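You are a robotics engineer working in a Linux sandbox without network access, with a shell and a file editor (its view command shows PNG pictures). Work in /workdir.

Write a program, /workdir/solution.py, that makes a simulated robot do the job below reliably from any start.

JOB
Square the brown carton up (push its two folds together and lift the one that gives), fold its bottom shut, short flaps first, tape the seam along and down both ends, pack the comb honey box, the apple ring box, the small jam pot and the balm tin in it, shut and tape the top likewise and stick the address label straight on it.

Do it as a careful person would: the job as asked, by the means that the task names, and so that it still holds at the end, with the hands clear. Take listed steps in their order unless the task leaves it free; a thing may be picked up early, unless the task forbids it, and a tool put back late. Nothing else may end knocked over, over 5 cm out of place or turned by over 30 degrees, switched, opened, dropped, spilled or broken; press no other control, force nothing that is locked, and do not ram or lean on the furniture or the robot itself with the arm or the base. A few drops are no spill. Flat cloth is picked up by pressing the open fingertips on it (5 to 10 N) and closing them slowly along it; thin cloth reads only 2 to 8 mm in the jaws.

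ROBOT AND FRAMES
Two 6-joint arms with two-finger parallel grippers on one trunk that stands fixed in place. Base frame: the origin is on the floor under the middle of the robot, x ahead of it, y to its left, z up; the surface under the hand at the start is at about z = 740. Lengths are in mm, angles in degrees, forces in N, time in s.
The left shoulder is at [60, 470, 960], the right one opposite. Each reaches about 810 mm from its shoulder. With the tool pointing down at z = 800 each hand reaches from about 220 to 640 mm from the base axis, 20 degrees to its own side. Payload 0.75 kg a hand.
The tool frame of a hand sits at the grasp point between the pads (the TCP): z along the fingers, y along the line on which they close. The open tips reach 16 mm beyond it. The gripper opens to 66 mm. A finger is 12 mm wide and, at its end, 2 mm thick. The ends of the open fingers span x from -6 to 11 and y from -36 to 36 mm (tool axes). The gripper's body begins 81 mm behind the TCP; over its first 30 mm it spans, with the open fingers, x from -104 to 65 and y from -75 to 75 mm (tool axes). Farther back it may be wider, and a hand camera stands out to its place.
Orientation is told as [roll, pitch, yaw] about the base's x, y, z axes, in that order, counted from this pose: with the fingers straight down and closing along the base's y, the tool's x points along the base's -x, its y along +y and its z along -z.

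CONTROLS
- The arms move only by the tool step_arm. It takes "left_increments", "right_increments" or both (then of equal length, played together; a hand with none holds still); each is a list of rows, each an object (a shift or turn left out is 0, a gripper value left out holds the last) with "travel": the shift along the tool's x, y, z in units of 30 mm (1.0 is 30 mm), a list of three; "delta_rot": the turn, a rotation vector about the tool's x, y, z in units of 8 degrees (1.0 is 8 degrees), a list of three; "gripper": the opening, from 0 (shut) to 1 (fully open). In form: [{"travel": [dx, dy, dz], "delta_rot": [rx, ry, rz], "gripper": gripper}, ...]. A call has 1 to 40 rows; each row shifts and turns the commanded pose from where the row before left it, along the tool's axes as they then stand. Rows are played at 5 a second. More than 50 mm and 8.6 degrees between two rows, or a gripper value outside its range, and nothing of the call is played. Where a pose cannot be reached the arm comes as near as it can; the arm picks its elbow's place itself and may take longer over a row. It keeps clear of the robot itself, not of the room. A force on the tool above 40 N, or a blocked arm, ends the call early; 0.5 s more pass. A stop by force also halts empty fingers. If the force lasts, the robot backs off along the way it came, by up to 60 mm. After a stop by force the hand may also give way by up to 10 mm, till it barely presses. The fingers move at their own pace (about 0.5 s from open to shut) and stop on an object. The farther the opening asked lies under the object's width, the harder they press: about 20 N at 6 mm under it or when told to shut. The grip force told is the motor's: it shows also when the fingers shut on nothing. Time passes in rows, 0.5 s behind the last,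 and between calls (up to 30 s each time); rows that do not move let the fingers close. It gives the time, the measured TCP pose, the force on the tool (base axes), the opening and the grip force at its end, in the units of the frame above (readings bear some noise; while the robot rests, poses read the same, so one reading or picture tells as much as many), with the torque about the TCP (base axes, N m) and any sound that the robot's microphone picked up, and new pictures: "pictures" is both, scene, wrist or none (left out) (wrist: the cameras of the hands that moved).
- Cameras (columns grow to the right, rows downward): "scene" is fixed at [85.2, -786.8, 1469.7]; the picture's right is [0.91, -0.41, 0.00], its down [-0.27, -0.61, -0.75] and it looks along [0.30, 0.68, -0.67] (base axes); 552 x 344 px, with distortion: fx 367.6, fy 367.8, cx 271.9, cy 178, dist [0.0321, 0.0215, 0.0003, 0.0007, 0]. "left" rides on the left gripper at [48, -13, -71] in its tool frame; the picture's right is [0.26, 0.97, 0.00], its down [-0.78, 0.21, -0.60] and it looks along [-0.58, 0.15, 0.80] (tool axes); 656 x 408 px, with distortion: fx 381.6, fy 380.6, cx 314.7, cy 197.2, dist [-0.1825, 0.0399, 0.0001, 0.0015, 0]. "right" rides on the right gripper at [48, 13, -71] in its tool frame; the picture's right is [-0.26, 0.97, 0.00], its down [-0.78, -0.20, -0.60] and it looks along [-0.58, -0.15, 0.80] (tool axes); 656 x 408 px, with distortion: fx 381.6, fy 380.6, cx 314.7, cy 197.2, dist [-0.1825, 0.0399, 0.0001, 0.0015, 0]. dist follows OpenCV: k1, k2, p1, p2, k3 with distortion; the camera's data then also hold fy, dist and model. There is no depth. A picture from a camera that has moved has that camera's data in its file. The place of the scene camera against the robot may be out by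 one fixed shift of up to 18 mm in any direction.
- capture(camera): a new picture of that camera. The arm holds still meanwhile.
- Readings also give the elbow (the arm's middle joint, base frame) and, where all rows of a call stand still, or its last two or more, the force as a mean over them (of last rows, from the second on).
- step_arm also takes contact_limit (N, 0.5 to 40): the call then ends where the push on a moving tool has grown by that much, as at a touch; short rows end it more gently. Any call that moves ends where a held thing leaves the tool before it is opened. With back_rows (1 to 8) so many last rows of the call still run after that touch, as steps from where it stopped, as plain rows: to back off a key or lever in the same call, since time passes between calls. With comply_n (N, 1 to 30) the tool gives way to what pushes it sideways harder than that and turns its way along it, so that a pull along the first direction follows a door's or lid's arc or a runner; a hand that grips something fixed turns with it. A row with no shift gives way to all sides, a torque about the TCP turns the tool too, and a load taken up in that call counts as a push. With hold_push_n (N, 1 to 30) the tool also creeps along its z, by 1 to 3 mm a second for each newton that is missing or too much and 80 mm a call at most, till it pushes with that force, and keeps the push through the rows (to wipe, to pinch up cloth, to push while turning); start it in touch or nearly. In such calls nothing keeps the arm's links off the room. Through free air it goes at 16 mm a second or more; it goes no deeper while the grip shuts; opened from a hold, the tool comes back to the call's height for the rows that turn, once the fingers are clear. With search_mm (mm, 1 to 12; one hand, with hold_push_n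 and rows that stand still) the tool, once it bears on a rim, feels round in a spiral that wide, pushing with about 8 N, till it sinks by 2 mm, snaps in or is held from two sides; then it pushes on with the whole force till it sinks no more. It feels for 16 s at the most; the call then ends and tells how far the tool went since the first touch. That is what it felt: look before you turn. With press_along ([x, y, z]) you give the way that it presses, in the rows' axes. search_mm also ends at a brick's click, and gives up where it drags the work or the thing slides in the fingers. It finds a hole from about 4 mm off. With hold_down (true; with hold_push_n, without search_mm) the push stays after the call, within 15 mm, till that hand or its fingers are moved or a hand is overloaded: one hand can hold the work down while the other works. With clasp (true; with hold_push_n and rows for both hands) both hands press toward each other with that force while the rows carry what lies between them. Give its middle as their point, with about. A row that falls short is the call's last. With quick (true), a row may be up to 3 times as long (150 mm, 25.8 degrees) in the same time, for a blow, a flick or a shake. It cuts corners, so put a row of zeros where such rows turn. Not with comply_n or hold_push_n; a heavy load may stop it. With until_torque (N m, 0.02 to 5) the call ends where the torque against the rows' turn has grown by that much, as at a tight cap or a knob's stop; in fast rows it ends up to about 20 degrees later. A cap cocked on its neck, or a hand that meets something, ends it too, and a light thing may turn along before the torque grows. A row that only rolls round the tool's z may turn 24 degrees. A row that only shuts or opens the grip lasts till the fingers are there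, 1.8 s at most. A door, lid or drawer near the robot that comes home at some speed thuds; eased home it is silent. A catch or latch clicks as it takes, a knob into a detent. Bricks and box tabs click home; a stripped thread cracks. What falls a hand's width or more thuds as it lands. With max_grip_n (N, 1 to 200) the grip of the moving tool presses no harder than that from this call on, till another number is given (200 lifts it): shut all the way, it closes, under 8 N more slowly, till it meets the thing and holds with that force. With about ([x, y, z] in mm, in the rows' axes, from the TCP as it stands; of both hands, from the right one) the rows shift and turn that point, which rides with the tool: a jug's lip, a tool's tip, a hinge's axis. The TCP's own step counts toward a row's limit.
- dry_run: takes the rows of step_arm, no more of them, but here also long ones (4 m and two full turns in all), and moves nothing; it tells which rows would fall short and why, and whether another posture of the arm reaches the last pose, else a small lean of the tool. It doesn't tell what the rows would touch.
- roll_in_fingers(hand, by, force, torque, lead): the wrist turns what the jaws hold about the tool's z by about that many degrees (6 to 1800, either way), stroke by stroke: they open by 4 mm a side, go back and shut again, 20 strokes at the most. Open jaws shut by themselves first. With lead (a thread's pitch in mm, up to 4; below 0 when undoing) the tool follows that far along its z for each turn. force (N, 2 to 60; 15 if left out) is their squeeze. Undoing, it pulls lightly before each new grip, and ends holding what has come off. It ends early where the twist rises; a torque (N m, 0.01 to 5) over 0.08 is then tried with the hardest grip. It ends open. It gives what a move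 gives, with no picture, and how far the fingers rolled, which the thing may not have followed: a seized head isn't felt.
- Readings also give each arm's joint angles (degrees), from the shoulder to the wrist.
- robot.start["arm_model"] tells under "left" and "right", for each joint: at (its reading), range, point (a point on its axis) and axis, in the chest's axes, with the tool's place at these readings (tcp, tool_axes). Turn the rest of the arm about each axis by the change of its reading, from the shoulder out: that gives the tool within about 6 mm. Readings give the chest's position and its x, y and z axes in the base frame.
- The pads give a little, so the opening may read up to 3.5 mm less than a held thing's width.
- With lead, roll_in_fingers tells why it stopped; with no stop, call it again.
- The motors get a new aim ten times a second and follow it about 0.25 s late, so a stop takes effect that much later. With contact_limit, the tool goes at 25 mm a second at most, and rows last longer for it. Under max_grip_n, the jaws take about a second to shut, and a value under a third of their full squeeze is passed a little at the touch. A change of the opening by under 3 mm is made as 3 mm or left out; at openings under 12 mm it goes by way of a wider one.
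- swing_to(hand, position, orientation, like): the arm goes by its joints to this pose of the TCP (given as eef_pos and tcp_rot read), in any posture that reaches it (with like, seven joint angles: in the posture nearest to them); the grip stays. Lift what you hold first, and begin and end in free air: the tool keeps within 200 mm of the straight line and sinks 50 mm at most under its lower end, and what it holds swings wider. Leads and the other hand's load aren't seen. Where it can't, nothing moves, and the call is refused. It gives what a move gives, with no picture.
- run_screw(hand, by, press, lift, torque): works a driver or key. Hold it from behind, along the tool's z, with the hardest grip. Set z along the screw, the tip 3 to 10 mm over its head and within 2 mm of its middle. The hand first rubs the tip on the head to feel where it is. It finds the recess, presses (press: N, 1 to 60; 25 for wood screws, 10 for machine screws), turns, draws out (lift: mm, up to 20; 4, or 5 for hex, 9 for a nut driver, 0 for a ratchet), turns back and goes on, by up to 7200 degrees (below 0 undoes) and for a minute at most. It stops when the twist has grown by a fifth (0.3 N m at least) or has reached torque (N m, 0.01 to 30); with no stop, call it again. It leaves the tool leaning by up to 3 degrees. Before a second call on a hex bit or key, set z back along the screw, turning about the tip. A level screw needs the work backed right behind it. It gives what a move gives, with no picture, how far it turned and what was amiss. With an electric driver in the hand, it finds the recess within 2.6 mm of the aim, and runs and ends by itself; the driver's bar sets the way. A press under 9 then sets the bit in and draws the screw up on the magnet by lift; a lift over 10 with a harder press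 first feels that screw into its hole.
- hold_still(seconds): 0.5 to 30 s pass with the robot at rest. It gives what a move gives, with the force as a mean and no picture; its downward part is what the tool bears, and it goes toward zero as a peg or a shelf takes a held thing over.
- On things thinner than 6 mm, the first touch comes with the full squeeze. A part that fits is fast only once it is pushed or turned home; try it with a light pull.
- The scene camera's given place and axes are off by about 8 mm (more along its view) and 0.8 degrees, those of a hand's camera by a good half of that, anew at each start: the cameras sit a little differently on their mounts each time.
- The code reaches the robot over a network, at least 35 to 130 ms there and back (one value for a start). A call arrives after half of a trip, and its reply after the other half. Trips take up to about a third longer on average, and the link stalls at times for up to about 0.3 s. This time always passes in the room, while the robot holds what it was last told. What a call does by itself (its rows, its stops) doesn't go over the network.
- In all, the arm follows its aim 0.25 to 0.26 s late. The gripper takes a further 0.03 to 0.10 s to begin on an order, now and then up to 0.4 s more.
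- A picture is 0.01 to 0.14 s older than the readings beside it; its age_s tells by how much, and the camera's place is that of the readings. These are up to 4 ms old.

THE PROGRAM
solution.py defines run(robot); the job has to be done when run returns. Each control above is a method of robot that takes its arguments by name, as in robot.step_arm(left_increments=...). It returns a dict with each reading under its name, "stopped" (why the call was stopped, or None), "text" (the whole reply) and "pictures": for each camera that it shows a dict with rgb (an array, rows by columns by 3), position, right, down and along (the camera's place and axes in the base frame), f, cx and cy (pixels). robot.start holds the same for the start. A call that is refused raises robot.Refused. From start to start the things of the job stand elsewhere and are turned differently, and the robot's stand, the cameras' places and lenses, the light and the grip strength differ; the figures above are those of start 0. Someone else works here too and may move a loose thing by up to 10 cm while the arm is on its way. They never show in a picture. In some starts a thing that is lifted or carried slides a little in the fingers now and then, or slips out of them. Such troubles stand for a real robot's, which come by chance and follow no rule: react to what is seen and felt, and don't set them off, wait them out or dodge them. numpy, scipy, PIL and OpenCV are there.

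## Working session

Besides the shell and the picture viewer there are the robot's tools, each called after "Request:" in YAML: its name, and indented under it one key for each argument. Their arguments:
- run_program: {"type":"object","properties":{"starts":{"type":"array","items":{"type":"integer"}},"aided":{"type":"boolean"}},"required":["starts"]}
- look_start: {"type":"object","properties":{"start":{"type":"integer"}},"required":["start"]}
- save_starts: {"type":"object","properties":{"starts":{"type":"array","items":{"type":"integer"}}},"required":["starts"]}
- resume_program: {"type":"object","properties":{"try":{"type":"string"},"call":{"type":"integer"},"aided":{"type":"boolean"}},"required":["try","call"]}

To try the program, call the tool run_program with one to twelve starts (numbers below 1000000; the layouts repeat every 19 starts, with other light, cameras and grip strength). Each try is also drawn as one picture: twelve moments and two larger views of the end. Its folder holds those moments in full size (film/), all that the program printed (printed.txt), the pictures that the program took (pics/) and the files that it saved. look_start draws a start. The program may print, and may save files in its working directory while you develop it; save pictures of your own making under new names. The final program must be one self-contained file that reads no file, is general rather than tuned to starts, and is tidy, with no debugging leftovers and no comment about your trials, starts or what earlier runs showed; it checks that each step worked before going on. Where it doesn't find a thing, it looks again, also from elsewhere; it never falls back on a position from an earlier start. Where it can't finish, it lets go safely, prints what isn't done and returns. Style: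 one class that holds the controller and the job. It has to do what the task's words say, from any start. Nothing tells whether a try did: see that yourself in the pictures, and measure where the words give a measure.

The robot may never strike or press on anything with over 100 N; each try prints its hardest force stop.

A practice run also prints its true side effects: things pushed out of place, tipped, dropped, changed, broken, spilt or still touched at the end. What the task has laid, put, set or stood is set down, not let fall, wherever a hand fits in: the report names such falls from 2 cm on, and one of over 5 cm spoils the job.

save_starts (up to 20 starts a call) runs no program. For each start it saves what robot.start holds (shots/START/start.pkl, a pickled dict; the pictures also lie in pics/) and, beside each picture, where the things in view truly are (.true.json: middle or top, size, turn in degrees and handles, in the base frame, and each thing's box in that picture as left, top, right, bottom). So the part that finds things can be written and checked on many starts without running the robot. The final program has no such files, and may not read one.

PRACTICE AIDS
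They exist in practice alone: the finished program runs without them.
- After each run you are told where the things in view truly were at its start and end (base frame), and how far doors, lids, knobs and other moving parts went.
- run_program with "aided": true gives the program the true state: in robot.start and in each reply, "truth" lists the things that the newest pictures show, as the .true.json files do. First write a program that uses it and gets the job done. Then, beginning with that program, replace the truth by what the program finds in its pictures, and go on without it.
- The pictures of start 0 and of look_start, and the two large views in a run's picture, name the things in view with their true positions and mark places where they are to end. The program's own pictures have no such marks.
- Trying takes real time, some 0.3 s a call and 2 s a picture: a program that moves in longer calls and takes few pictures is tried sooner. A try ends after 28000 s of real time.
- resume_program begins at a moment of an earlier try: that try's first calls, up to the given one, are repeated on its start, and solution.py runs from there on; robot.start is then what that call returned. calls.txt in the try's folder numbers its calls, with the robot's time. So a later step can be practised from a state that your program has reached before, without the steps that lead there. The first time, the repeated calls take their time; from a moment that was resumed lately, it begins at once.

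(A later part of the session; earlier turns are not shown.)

Request:
look_start:
  start: 15

```text
clock: 0.0
left_eef_pos: [287.5, 36.5, 1056.0]
left_tcp_rot: [0.8, 0.4, -0.2]
left_ft_force: [0.5, 0.0, 0.3]
left_moment: [-0.04, -0.01, -0.01]
left_grip_width: 66.0
left_grasp_force: 0.2
left_joint angles: [62.3, 29.5, 0.0, 48.2, 0.0, 103.2, 62.1]
left_elbow: [153.1, 293.0, 1192.3]
right_eef_pos: [372.0, -248.8, 1054.6]
right_tcp_rot: [-0.4, 0.4, 0.0]
right_ft_force: [-1.2, 0.4, 0.1]
right_moment: [-0.01, 0.02, 0.02]
right_grip_width: 66.0
right_grasp_force: 0.1
right_joint angles: [35.4, 4.8, 0.0, 85.1, -0.1, 90.7, 35.3]
right_elbow: [129.1, -421.2, 1253.9]
chest position: [0.1, -0.0, 959.9]
chest axes: [[1.0, -0.0002, 0.0], [0.0002, 1.0, 0.0], [0.0, 0.0, 1.0]]
pictures: runs/002_start15/pics/000_scene.png, runs/002_start15/pics/000_right.png, runs/002_start15/pics/000_left.png
```

```bash
cd /workdir; python3 -c "
import json,pickle
names=set()
for i in range(19):
    T={}
    for c in ['scene','left','right']:
        for t in json.load(open(f'shots/{i}/pics/000_{c}.true.json'))['things']: T[t['name']]=t
    names|=set(T)
    s=f'{i:2d} '
    for n in ['brown carton','address label','leaflet','tape gun']:
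        if n in T: s+=f\"{n[:6]} {T[n]['centre'][:2]} {T[n]['yaw']} | \"
    print(s)
print(names)
"; python3 -c "
from PIL import Image
im=Image.open('/workdir/shots/15/pics/000_scene.png'); im.resize((552*3,344*3),Image.LANCZOS).save('/workdir/v/s.png')
"
```

```text
 0 brown  [358.0, -195.0] -90.0 | addres [503.0, 50.0] -90.0 | 
 1 brown  [384.0, -203.0] -56.0 | addres [541.0, 137.0] -61.0 | 
 2 brown  [347.0, -190.0] -105.0 | addres [503.0, 100.0] -90.0 | 
 3 brown  [294.0, -265.0] -94.0 | addres [530.0, 12.0] -90.0 | leafle [686.0, -302.0] -96.0 | 
 4 brown  [353.0, -30.0] -80.0 | addres [568.0, 189.0] -88.0 | 
 5 brown  [358.0, -145.0] -90.0 | addres [503.0, 100.0] -90.0 | 
 6 brown  [360.0, -194.0] -96.0 | addres [506.0, 46.0] -61.0 | 
 7 brown  [470.0, -139.0] -98.0 | addres [659.0, 148.0] -121.0 | 
 8 brown  [375.0, -170.0] -70.0 | addres [570.0, 88.0] -68.0 | 
 9 brown  [358.0, -145.0] -90.0 | addres [503.0, 100.0] -90.0 | 
10 brown  [446.0, -108.0] -95.0 | addres [523.0, 155.0] -78.0 | 
11 brown  [331.0, -119.0] -93.0 | addres [467.0, 247.0] -83.0 | 
12 brown  [303.0, -156.0] -94.0 | addres [563.0, 55.0] -92.0 | leafle [688.0, -284.0] -105.0 | 
13 brown  [358.0, -45.0] -90.0 | addres [503.0, 200.0] -90.0 | 
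14 addres [490.0, 75.0] -86.0 | 
15 brown  [408.0, -195.0] -90.0 | addres [553.0, 50.0] -90.0 | 
16 brown  [313.0, -171.0] -65.0 | addres [525.0, 159.0] -89.0 | leafle [658.0, -254.0] -92.0 | 
17 brown  [316.0, -241.0] -61.0 | addres [514.0, 23.0] -109.0 | leafle [704.0, -297.0] -92.0 | 
18 brown  [358.0, -195.0] -90.0 | addres [503.0, 50.0] -90.0 | 
{'brown carton left top flap', 'brown carton left wall', 'brown carton', 'address label', 'brown carton front top flap', 'small jam pot', 'brown carton back bottom flap', 'brown carton right wall', 'label feeder', 'brown carton right bottom flap', 'brown carton inside', 'brown carton left bottom flap', 'balm tin', 'apple ring box', 'leaflet', 'brown carton back wall', 'comb honey box', 'brown carton front bottom flap', 'brown carton back top flap'}
```

View /workdir/v/s.png

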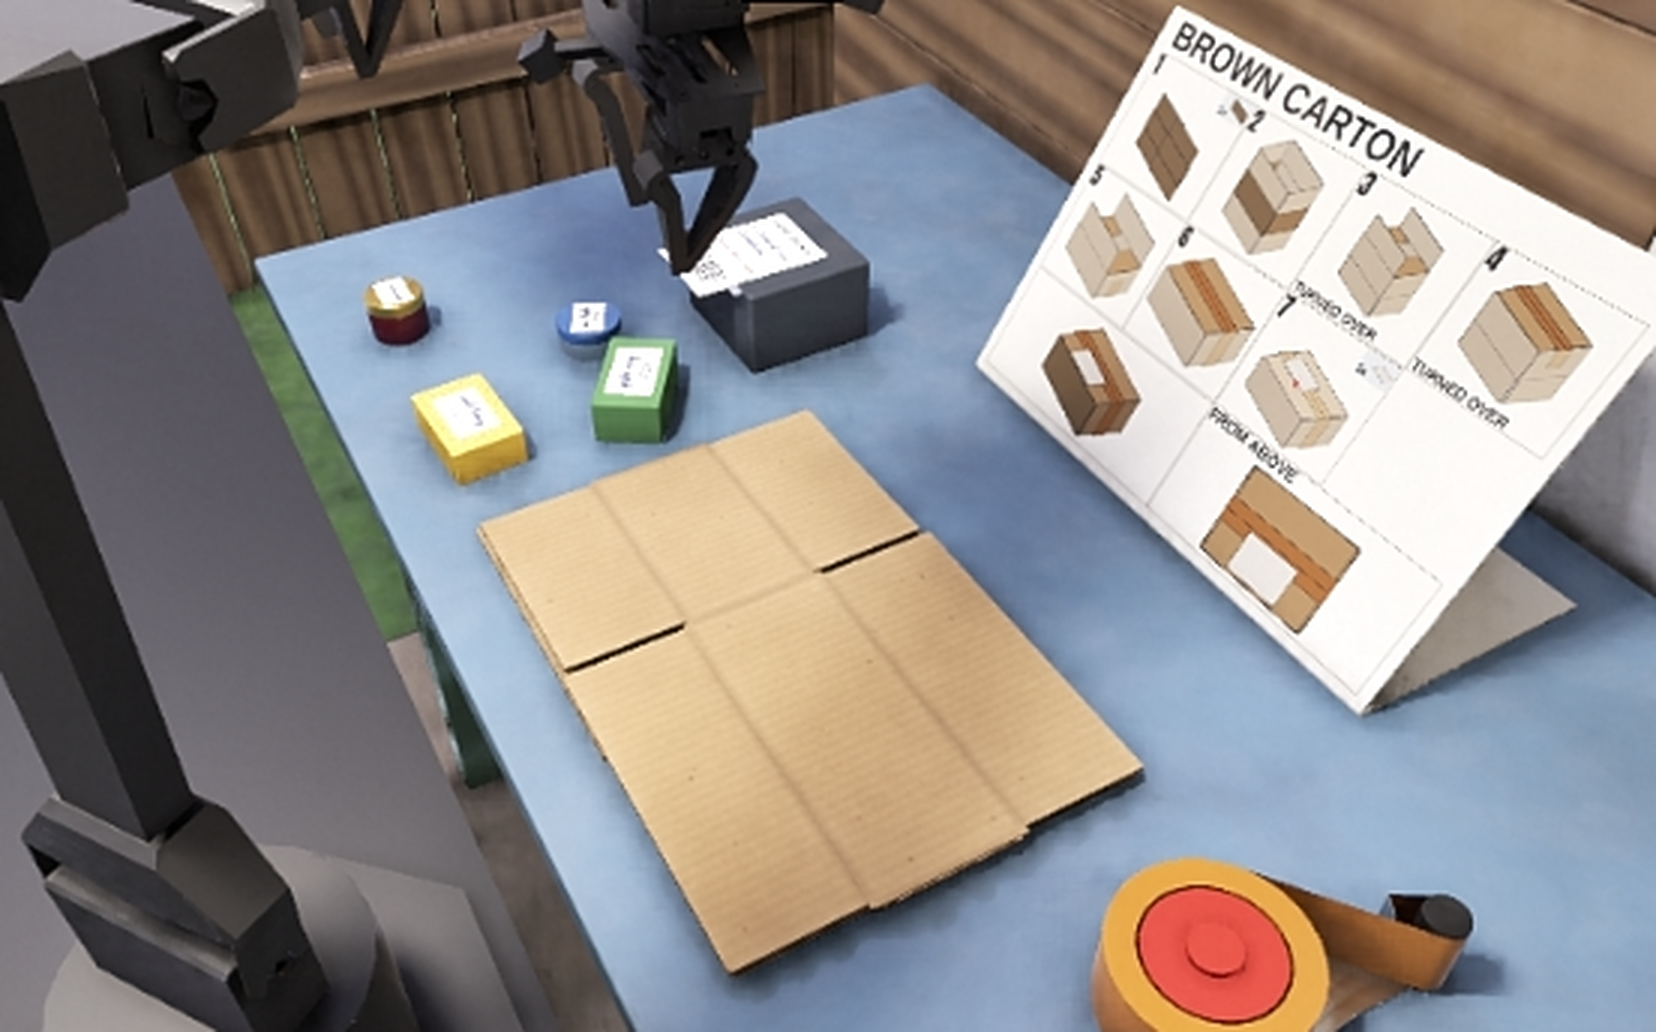

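View /workdir/runs/002_start15/pics/000_scene.png

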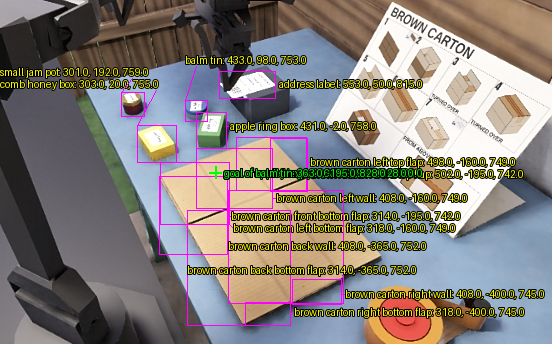

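```bash
cd /workdir; ls -R runs | head -30; cat shots/3/pics/000_scene.true.json | python3 -c "
import json,sys
for t in json.load(sys.stdin)['things']: print(t)"
```

```text
runs:
002_start15

runs/002_start15:
pics

runs/002_start15/pics:
000_left.json
000_left.png
000_right.json
000_right.png
000_scene.json
000_scene.png
{'name': 'brown carton', 'centre': [294.0, -265.0, 742.0], 'size': [240.0, 101.0, 4.0], 'yaw': -94.0, 'tilt': 0, 'foot_top_z': [740.0, 743.0]}
{'name': 'comb honey box', 'centre': [256.0, -34.0, 755.0], 'size': [85.0, 56.0, 30.0], 'yaw': -109.0, 'tilt': 0, 'foot_top_z': [740.0, 770.0], 'box': [240, 217, 269, 244]}
{'name': 'brown carton inside', 'top': [250.0, -262.0, 828.0], 'size': [228.0, 158.0], 'yaw': -94.0}
{'name': 'apple ring box', 'centre': [384.0, 16.0, 758.0], 'size': [88.0, 52.0, 36.0], 'yaw': -4.0, 'tilt': 0, 'foot_top_z': [740.0, 776.0], 'box': [219, 218, 232, 235]}
{'name': 'small jam pot', 'centre': [450.0, 108.0, 759.0], 'size': [48.0, 48.0, 39.0], 'yaw': -10.0, 'tilt': 0, 'foot_top_z': [740.0, 779.0]}
{'name': 'balm tin', 'centre': [256.0, 122.0, 753.0], 'size': [54.0, 54.0, 26.0], 'yaw': -121.0, 'tilt': 0, 'foot_top_z': [740.0, 766.0], 'box': [215, 253, 232, 271]}
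{'name': 'address label', 'centre': [530.0, 12.0, 815.0], 'size': [76.0, 114.0, 0.0], 'yaw': -90.0, 'tilt': 0, 'foot_top_z': [814.0, 816.0], 'box': [166, 177, 205, 204]}
{'name': 'brown carton back top flap', 'centre': [376.0, -441.0, 752.0], 'handles': [[410.0, -443.0, 752.0]], 'moves': 'turns', 'axis': [0.07, 1.0, 0.0], 'pivot': [332.0, -438.0, 752.0], 'now': 0.0, 'shut_open': [90.0, 0.0], 'box': [269, 133, 324, 172]}
{'name': 'brown carton left wall', 'centre': [297.0, -230.0, 749.0], 'moves': 'turns', 'axis': [-1.0, 0.07, 0.0], 'pivot': [290.0, -315.0, 750.0], 'now': 2.0, 'shut_open': [90.0, 0.0], 'box': [255, 174, 305, 213]}
{'name': 'brown carton left bottom flap', 'centre': [207.0, -223.0, 749.0], 'handles': [[170.0, -248.0, 750.0]], 'moves': 'turns', 'axis': [-0.07, -1.0, 0.03], 'pivot': [250.0, -226.0, 749.0], 'now': 0.0, 'shut_open': [90.0, 0.0], 'box': [275, 186, 310, 218]}
{'name': 'brown carton back wall', 'centre': [282.0, -434.0, 752.0], 'moves': 'turns', 'axis': [-1.0, 0.07, 0.0], 'pivot': [273.0, -554.0, 750.0], 'now': 178.0, 'shut_open': [90.0, 0.0], 'box': [285, 142, 345, 186]}
{'name': 'brown carton front top flap', 'centre': [388.0, -272.0, 742.0], 'handles': [[422.0, -274.0, 742.0]], 'moves': 'turns', 'axis': [-0.07, -1.0, 0.0], 'pivot': [345.0, -268.0, 742.0], 'now': 0.0, 'shut_open': [90.0, 0.0], 'box': [238, 163, 285, 199]}
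{'name': 'brown carton left top flap', 'centre': [386.0, -236.0, 749.0], 'handles': [[421.0, -239.0, 749.0]], 'moves': 'turns', 'axis': [0.07, 1.0, -0.03], 'pivot': [343.0, -233.0, 749.0], 'now': 0.0, 'shut_open': [90.0, 0.0], 'box': [239, 163, 285, 199]}
{'name': 'label feeder', 'centre': [556.0, 12.0, 777.0], 'size': [120.0, 118.0, 75.0], 'yaw': -90.0, 'tilt': 0, 'foot_top_z': [740.0, 815.0], 'box': [157, 171, 204, 215]}
{'name': 'brown carton back bottom flap', 'centre': [188.0, -428.0, 752.0], 'handles': [[151.0, -464.0, 752.0]], 'moves': 'turns', 'axis': [-0.07, -1.0, 0.0], 'pivot': [231.0, -431.0, 752.0], 'now': 0.0, 'shut_open': [90.0, 0.0], 'box': [306, 153, 345, 189]}
{'name': 'leaflet', 'centre': [686.0, -302.0, 873.0], 'size': [420.0, 193.0, 265.0], 'yaw': -96.0, 'tilt': 0, 'foot_top_z': [740.0, 1005.0], 'box': [153, 59, 269, 177]}
```

```bash
mkdir -p /workdir/dev && cd /workdir && cat > dev/probe1.py <<'EOF'
import numpy as np, json, pickle
from scipy.spatial.transform import Rotation as Rot
R0 = np.diag([-1., 1., -1.])
def RPY(rpy): return Rot.from_euler('xyz', rpy, degrees=True).as_matrix() @ R0
def toRPY(R): return Rot.from_matrix(R @ R0).as_euler('xyz', degrees=True)
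class B:
    def __init__(s, robot):
        s.r = robot; s.last = robot.start
        s.cmd = {h: s.meas(h) for h in ('left', 'right')}
    def meas(s, h): return np.array(s.last[h + '_eef_pos'], float), RPY(s.last[h + '_tcp_rot'])
    def go(s, h, p, rpy, g=None, pics='none', still=0):
        p0, Ra = s.cmd[h]; p = np.array(p, float); Rb = RPY(rpy)
        rv = Rot.from_matrix(Ra.T @ Rb).as_rotvec()
        n = int(max(1, np.ceil(np.linalg.norm(p - p0) / 30), np.ceil(np.degrees(np.linalg.norm(rv)) / 7)))
        rows = []; R = Ra
        for i in range(n):
            row = dict(travel=list(R.T @ (p - p0) / n / 30), delta_rot=list(np.degrees(rv) / n / 8))
            if g is not None: row['gripper'] = g
            rows.append(row); R = R @ Rot.from_rotvec(rv / n).as_matrix()
        rows += [dict(travel=[0, 0, 0])] * still
        s.last = s.r.step_arm(**{h + '_increments': rows}, pictures=pics)
        s.cmd[h] = (p, Rb)
        print('go', h, p, rpy, '->', s.last[h + '_eef_pos'], s.last[h + '_tcp_rot'], s.last[h + '_ft_force'], s.last['clock'], s.last['stopped'])
def run(robot):
    b = B(robot)
    p, R = b.meas('right')
    for i in range(3):
        b.go('right', p, toRPY(R), still=1)
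    print(b.last['text']); print(list(b.last))
    for i in range(3):
        b.go('right', p + [0, -100, 0], toRPY(R), still=1)
    b.go('right', p, toRPY(R), still=1)
    b.go('right', [420, -500, 1000], [0, 0, 0], pics='both', still=2)
    print(b.last['text']); print(json.dumps(b.last.get('truth')))
    b.go('right', [400, -620, 1000], [0, 35, 0], pics='wrist', still=2)
    print(json.dumps(b.last.get('truth')))
    b.go('right', [440, -640, 900], [0, 35, 0], pics='wrist', still=2)
    b.go('right', [440, -600, 880], [0, 0, 0], pics='wrist', still=2)
    b.go('right', [440, -560, 880], [0, 0, -60], pics='wrist', still=2)
    b.go('right', [460, -700, 880], [0, 0, 60], pics='wrist', still=2)
    print(json.dumps(b.last.get('truth')))
    b.go('right', [440, -400, 1050], [0, 0, 0], pics='none', still=2)
    b.go('right', [480, -270, 950], [0, -20, 0], pics='wrist', still=2)
    b.go('left', [450, 100, 900], [0, 10, 0], pics='both', still=2)
EOF
cp dev/probe1.py solution.py
```

```text
(no output)
```

Request:
run_program:
  starts: [5]
  aided: true

```text
start 5: the program ran to its end; ended at 32 s after 16 calls; force stops 0; side effects: none; picture: runs/003_start5/film.png
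truly, at the start (base frame, mm): brown carton middle [358.0, -145.0, 742.0], turned -90.0 degrees; comb honey box middle [253.0, 70.0, 755.0], turned -87.0 degrees; brown carton inside top [313.0, -145.0, 828.0], turned -90.0 degrees; apple ring box middle [380.0, 79.0, 758.0], turned 174.0 degrees; small jam pot middle [292.0, 238.0, 759.0], turned 8.0 degrees; balm tin middle [435.0, 207.0, 753.0], turned -171.0 degrees; address label middle [503.0, 100.0, 815.0], turned -90.0 degrees; label feeder middle [529.0, 100.0, 777.0], turned -90.0 degrees; brown carton left wall middle [358.0, -110.0, 749.0], turned to 2.0 degrees (shut 90.0, open 0.0); brown carton left bottom flap middle [268.0, -110.0, 749.0], turned to 0.0 degrees (shut 90.0, open 0.0); brown carton front bottom flap middle [264.0, -145.0, 742.0], turned to 0.0 degrees (shut 90.0, open 0.0); brown carton left top flap middle [448.0, -110.0, 749.0], turned to 0.0 degrees (shut 90.0, open 0.0); brown carton back wall middle [358.0, -315.0, 752.0], turned to 178.0 degrees (shut 90.0, open 0.0); brown carton back bottom flap middle [264.0, -315.0, 752.0], turned to 0.0 degrees (shut 90.0, open 0.0); brown carton front top flap middle [452.0, -145.0, 742.0], turned to 0.0 degrees (shut 90.0, open 0.0); brown carton back top flap middle [452.0, -315.0, 752.0], turned to 0.0 degrees (shut 90.0, open 0.0)
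truly, at the end (base frame, mm): brown carton middle [358.0, -145.0, 742.0], turned -90.0 degrees; comb honey box middle [253.0, 70.0, 755.0], turned -87.0 degrees; brown carton inside top [313.0, -145.0, 828.0], turned -90.0 degrees; apple ring box middle [380.0, 79.0, 758.0], turned 174.0 degrees; small jam pot middle [292.0, 238.0, 759.0], turned 8.0 degrees; balm tin middle [435.0, 207.0, 753.0], turned -171.0 degrees; address label middle [503.0, 100.0, 815.0], turned -90.0 degrees; label feeder middle [529.0, 100.0, 777.0], turned -90.0 degrees; brown carton back top flap middle [452.0, -315.0, 752.0], turned to 0.0 degrees (shut 90.0, open 0.0); brown carton back wall middle [358.0, -315.0, 752.0], turned to 178.0 degrees (shut 90.0, open 0.0); brown carton front top flap middle [452.0, -145.0, 742.0], turned to 0.0 degrees (shut 90.0, open 0.0); brown carton left top flap middle [448.0, -110.0, 749.0], turned to 0.0 degrees (shut 90.0, open 0.0); leaflet middle [737.0, -250.0, 873.0], turned -90.0 degrees; brown carton left wall middle [358.0, -110.0, 749.0], turned to 2.0 degrees (shut 90.0, open 0.0); brown carton back bottom flap middle [264.0, -315.0, 752.0], turned to 0.0 degrees (shut 90.0, open 0.0); brown carton left bottom flap middle [268.0, -110.0, 749.0], turned to 0.0 degrees (shut 90.0, open 0.0)
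truly, parts that move: brown carton left wall turns from 90 (shut) to 0 (open) degrees: 2 at the start, 2 to 2 on the way, 2 at the end; brown carton left bottom flap turns from 90 (shut) to 0 (open) degrees: 0 at the start, 0 to 0 on the way, 0 at the end; brown carton front bottom flap turns from 90 (shut) to 0 (open) degrees: 0 at the start, 0 to 0 on the way, 0 at the end; brown carton left top flap turns from 90 (shut) to 0 (open) degrees: 0 at the start, 0 to 0 on the way, 0 at the end; brown carton back wall turns from 90 (shut) to 0 (open) degrees: 178 at the start, 178 to 178 on the way, 178 at the end; brown carton back bottom flap turns from 90 (shut) to 0 (open) degrees: 0 at the start, 0 to 0 on the way, 0 at the end; brown carton front top flap turns from 90 (shut) to 0 (open) degrees: 0 at the start, 0 to 0 on the way, 0 at the end; brown carton back top flap turns from 90 (shut) to 0 (open) degrees: 0 at the start, 0 to 0 on the way, 0 at the end
 8.0, "tilt": 0, "foot_top_z": [740.0, 779.0]}, {"name": "balm tin", "centre": [435.0, 207.0, 753.0], "size": [54.0, 54.0, 26.0], "yaw": -171.0, "tilt": 0, "foot_top_z": [740.0, 766.0]}, {"name": "address label", "centre": [503.0, 100.0, 815.0], "size": [76.0, 114.0, 0.0], "yaw": -90.0, "tilt": 0, "foot_top_z": [814.0, 816.0]}, {"name": "red tape gun", "centre": [392.0, -576.0, 769.0], "size": [307.0, 125.0, 58.0], "yaw": 10.0, "tilt": 0, "foot_top_z": [740.0, 798.0], "handles": [[303.0, -609.0, 769.0]]}, {"name": "label feeder", "centre": [529.0, 100.0, 777.0], "size": [120.0, 118.0, 75.0], "yaw": -90.0, "tilt": 0, "foot_top_z": [740.0, 815.0]}, {"name": "brown carton left wall", "centre": [358.0, -110.0, 749.0], "moves": "turns", "axis": [-1.0, 0.0, 0.0], "pivot": [358.0, -195.0, 750.0], "now": 2.0, "shut_open":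 [90.0, 0.0]}, {"name": "brown carton left bottom flap", "centre": [268.0, -110.0, 749.0], "handles": [[233.0, -137.0, 750.0]], "moves": "turns", "axis": [0.0, -1.0, 0.03], "pivot": [311.0, -110.0, 749.0], "now": 0.0, "shut_open": [90.0, 0.0]}, {"name": "brown carton left top flap", "centre": [448.0, -110.0, 749.0], "handles": [[483.0, -110.0, 749.0]], "moves": "turns", "axis": [0.0, 1.0, -0.03], "pivot": [405.0, -110.0, 749.0], "now": 0.0, "shut_open": [90.0, 0.0]}, {"name": "brown carton right top flap", "centre": [448.0, -350.0, 745.0], "handles": [[483.0, -350.0, 745.0]], "moves": "turns", "axis": [0.0, -1.0, 0.03], "pivot": [405.0, -350.0, 745.0], "now": -0.0, "shut_open": [90.0, 0.0]}, {"name": "brown carton front bottom flap", "centre": [264.0, -145.0, 742.0], "handles": [[229.0, -106.0, 742.0]], "moves": "turns", "axis": [0.0, 1.0, 0.0], "pivot": [307.0, -145.0, 742.0], "now": 0.0, "shut_open": [90.0, 0.0]}, {"name": "brown carton right wall", "centre": [358.0, -350.0, 745.0], "moves": "turns", "axis": [-1.0, 0.0, 0.0], "pivot": [358.0, -265.0, 743.0], "now": 2.0, "shut_open": [90.0, 0.0]}, {"name": "brown carton front top flap", "centre": [452.0, -145.0, 742.0], "handles": [[487.0, -145.0, 742.0]], "moves": "turns", "axis": [0.0, -1.0, 0.0], "pivot": [409.0, -145.0, 742.0], "now": 0.0, "shut_open": [90.0, 0.0]}]
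go right [ 440. -400. 1050.] [0, 0, 0] -> [439.9, -403.3, 1039.7] [0.5, 1.9, 0.1] [-1.9, -0.5, -6.1] 27.7 None
go right [ 480. -270.  950.] [0, -20, 0] -> [484.2, -270.2, 956.4] [0.9, -20.2, -0.1] [1.8, -0.1, 4.3] 29.8 None
go left [450. 100. 900.] [0, 10, 0] -> [447.8, 101.5, 904.3] [-0.1, 9.7, 0.3] [-14.1, 11.6, -2.2] 32.0 None
```

```bash
cd /workdir; ls -R runs/003_start5 | head -60; cut -c1-260 runs/003_start5/printed.txt | grep -v '^\[{' ; cat runs/003_start5/calls.txt | cut -c1-200 | head -20
cat > dev/mont.py <<'EOF'
import sys
from PIL import Image, ImageDraw
def mont(files, out, cols=3, scale=1.0):
    ims=[Image.open(f).convert('RGB') for f in files]
    W=int(max(i.size[0] for i in ims)*scale); H=int(max(i.size[1] for i in ims)*scale)
    o=Image.new('RGB',(W*cols,H*((len(ims)+cols-1)//cols)))
    for j,(im,f) in enumerate(zip(ims,files)):
        im=im.resize((int(im.size[0]*scale),int(im.size[1]*scale)),Image.LANCZOS)
        ImageDraw.Draw(im).text((3,3),f.split('/')[-1],fill=(255,255,0))
        o.paste(im,((j%cols)*W,(j//cols)*H))
    o.save(out)
if __name__=='__main__':
    mont(sys.argv[4:], sys.argv[1], int(sys.argv[2]), float(sys.argv[3]))
EOF
python3 dev/mont.py v/m.png 3 1 runs/003_start5/pics/*_right.png runs/003_start5/pics/*_left.png
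```

```text
runs/003_start5:
calls.txt
film
film.png
pics
printed.txt
solution.py

runs/003_start5/film:
00_0s.png
01_5s.png
02_5s.png
03_11s.png
04_17s.png
05_17s.png
06_24s.png
07_24s.png
08_30s.png
09_32s.png
10_32s.png
11_32s.png

runs/003_start5/pics:
000_left.json
000_left.png
000_right.json
000_right.png
000_scene.json
000_scene.png
009_right.json
009_right.png
009_scene.json
009_scene.png
010_right.json
010_right.png
011_right.json
011_right.png
012_right.json
012_right.png
014_right.json
014_right.png
015_right.json
015_right.png
018_right.json
018_right.png
020_left.json
020_left.png
020_scene.json
020_scene.png
go right [ 311.2 -168.6 1060.9] [-4.00000000e-01  5.00000000e-01 -2.48480834e-17] -> [311.3, -168.6, 1061.0] [-0.4, 0.5, 0.0] [-2.5, -2.0, -1.8] 1.0 None
go right [ 311.2 -168.6 1060.9] [-4.00000000e-01  5.00000000e-01 -2.48480834e-17] -> [311.3, -168.5, 1061.0] [-0.4, 0.5, 0.0] [-0.7, -1.4, -1.9] 1.9 None
go right [ 311.2 -168.6 1060.9] [-4.00000000e-01  5.00000000e-01 -2.48480834e-17] -> [311.3, -168.5, 1061.1] [-0.4, 0.5, 0.0] [-1.1, -1.9, -1.3] 2.9 None
clock: 2.9
left_eef_pos: [331.0, 126.3, 992.4]
left_tcp_rot: [0.7, 0.5, 0.0]
left_ft_force: [-3.3, 3.1, -2.6]
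left_mean force: [-2.78, 3.3, -2.38]
left_moment: [-0.19, -0.12, 0.02]
left_grip_width: 66.0
left_grasp_force: 0.0
left_joint angles: [51.7, 16.6, 0.0, 80.6, 0.0, 83.6, 51.7]
left_elbow: [149.0, 358.0, 1230.2]
right_eef_pos: [311.3, -168.5, 1061.1]
right_tcp_rot: [-0.4, 0.5, 0.0]
right_ft_force: [-1.1, -1.9, -1.3]
right_mean force: [-1.2, -1.82, -1.35]
right_moment: [0.09, -0.04, 0.01]
right_grip_width: 66.0
right_grasp_force: 0.0
right_joint angles: [50.1, 6.9, 0.0, 81.2, 0.2, 92.6, 50.0]
right_elbow: [120.9, -396.9, 1251.1]
right joints allow a turn about the tool's z of: [120.0, -220.0]
chest position: [0.0, 0.1, 959.9]
chest axes: [[1.0, 0.0, 0.0], [0.0, 1.0, 0.0], [0.0, 0.0, 1.0]]
['stopped', 'text', 'clock', 'left_eef_pos', 'left_tcp_rot', 'left_ft_force', 'left_mean force', 'left_moment', 'left_grip_width', 'left_grasp_force', 'left_joint angles', 'left_elbow', 'right_eef_pos', 'right_tcp_rot', 'right_ft_force', 'right_mean force', 'r
go right [ 311.2 -268.6 1060.9] [-4.00000000e-01  5.00000000e-01 -2.48480834e-17] -> [311.0, -264.5, 1060.0] [-0.8, 1.2, 0.0] [7.6, 6.6, 3.9] 4.5 None
go right [ 311.2 -268.6 1060.9] [-4.00000000e-01  5.00000000e-01 -2.48480834e-17] -> [310.9, -264.7, 1059.9] [-0.8, 1.2, 0.0] [6.6, 6.5, 4.4] 5.4 None
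go right [ 311.2 -268.6 1060.9] [-4.00000000e-01  5.00000000e-01 -2.48480834e-17] -> [310.8, -264.8, 1059.8] [-0.8, 1.2, 0.0] [6.6, 6.0, 2.8] 6.4 None
go right [ 311.2 -168.6 1060.9] [-4.00000000e-01  5.00000000e-01 -2.48480834e-17] -> [310.3, -170.0, 1064.4] [-0.3, 0.4, 0.0] [-6.2, -8.5, -6.8] 7.9 None
go right [ 420. -500. 1000.] [0, 0, 0] -> [416.2, -498.2, 999.4] [0.7, 0.4, 0.0] [-9.2, 1.2, -1.8] 11.3 None
clock: 11.3
left_eef_pos: [331.2, 126.2, 993.2]
left_tcp_rot: [0.6, 0.5, 0.0]
left_ft_force: [-1.0, 1.7, -0.4]
left_mean force: [-1.51, 1.78, -0.93]
left_moment: [-0.16, -0.09, 0.01]
left_grip_width: 66.0
left_grasp_force: 0.1
left_joint angles: [51.7, 16.7, 0.0, 80.5, 0.0, 83.7, 51.7]
left_elbow: [149.0, 358.0, 1230.2]
right_eef_pos: [416.2, -498.2, 999.4]
right_tcp_rot: [0.7, 0.4, 0.0]
right_ft_force: [-9.2, 1.2, -1.8]
right_mean force: [-9.19, 0.9, -2.54]
right_moment: [-0.07, 0.19, -0.01]
right_grip_width: 66.0
right_grasp_force: 0.1
right_joint angles: [-4.9, 1.0, 0.0, 100.5, 0.7, 78.9, -5.1]
right_elbow: [125.0, -476.0, 1259.0]
right joints allow a turn about the tool's z of: [180.0, -170.0]
chest position: [0.0, 0.1, 959.9]
chest axes: [[1.0, 0.0, 0.0], [0.0, 1.0, 0.0], [0.0, 0.0, 1.0]]
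go right [ 400. -620. 1000.] [0, 35, 0] -> [401.5, -616.5, 996.6] [1.3, 35.1, 0.9] [-13.3, 4.4, -4.3] 13.2 None
go right [ 440. -640.  900.] [0, 35, 0] -> [438.4, -636.2, 899.0] [1.6, 35.6, 1.3] [-12.2, 4.5, -0.1] 15.0 None
go right [ 440. -600.  880.] [0, 0, 0] -> [439.4, -597.6, 868.6] [1.4, 1.6, -0.2] [10.9, -4.4, -1.4] 17.0 None
go right [ 440. -560.  880.] [0, 0, -60] -> [440.6, -559.5, 869.7] [-0.3, 1.9, -60.0] [9.8, -3.4, -2.2] 19.8 None
go right [ 460. -700.  880.] [0, 0, 60] -> [457.9, -694.9, 876.1] [0.5, -1.0, 60.1] [-9.4, 5.7, -1.1] 24.3 None
go right [ 440. -400. 1050.] [0, 0, 0] -> [439.9, -403.3, 1039.7] [0.5, 1.9, 0.1] [-1.9, -0.5, -6.1] 27.7 None
go right [ 480. -270.  950.] [0, -20, 0] -> [484.2, -270.2, 956.4] [0.9, -20.2, -0.1] [1.8, -0.1, 4.3] 29.8 None
go left [450. 100. 900.] [0, 10, 0] -> [447.8, 101.5, 904.3] [-0.1, 9.7, 0.3] [-14.1, 11.6, -2.2] 32.0 None
1 1.0 s step_arm
2 1.9 s step_arm
3 2.9 s step_arm
4 4.5 s step_arm
5 5.4 s step_arm
6 6.4 s step_arm
7 7.9 s step_arm
8 11.3 s step_arm
9 13.2 s step_arm
10 15.0 s step_arm
11 17.0 s step_arm
12 19.8 s step_arm
13 24.3 s step_arm
14 27.7 s step_arm
15 29.8 s step_arm
16 32.0 s step_arm
```

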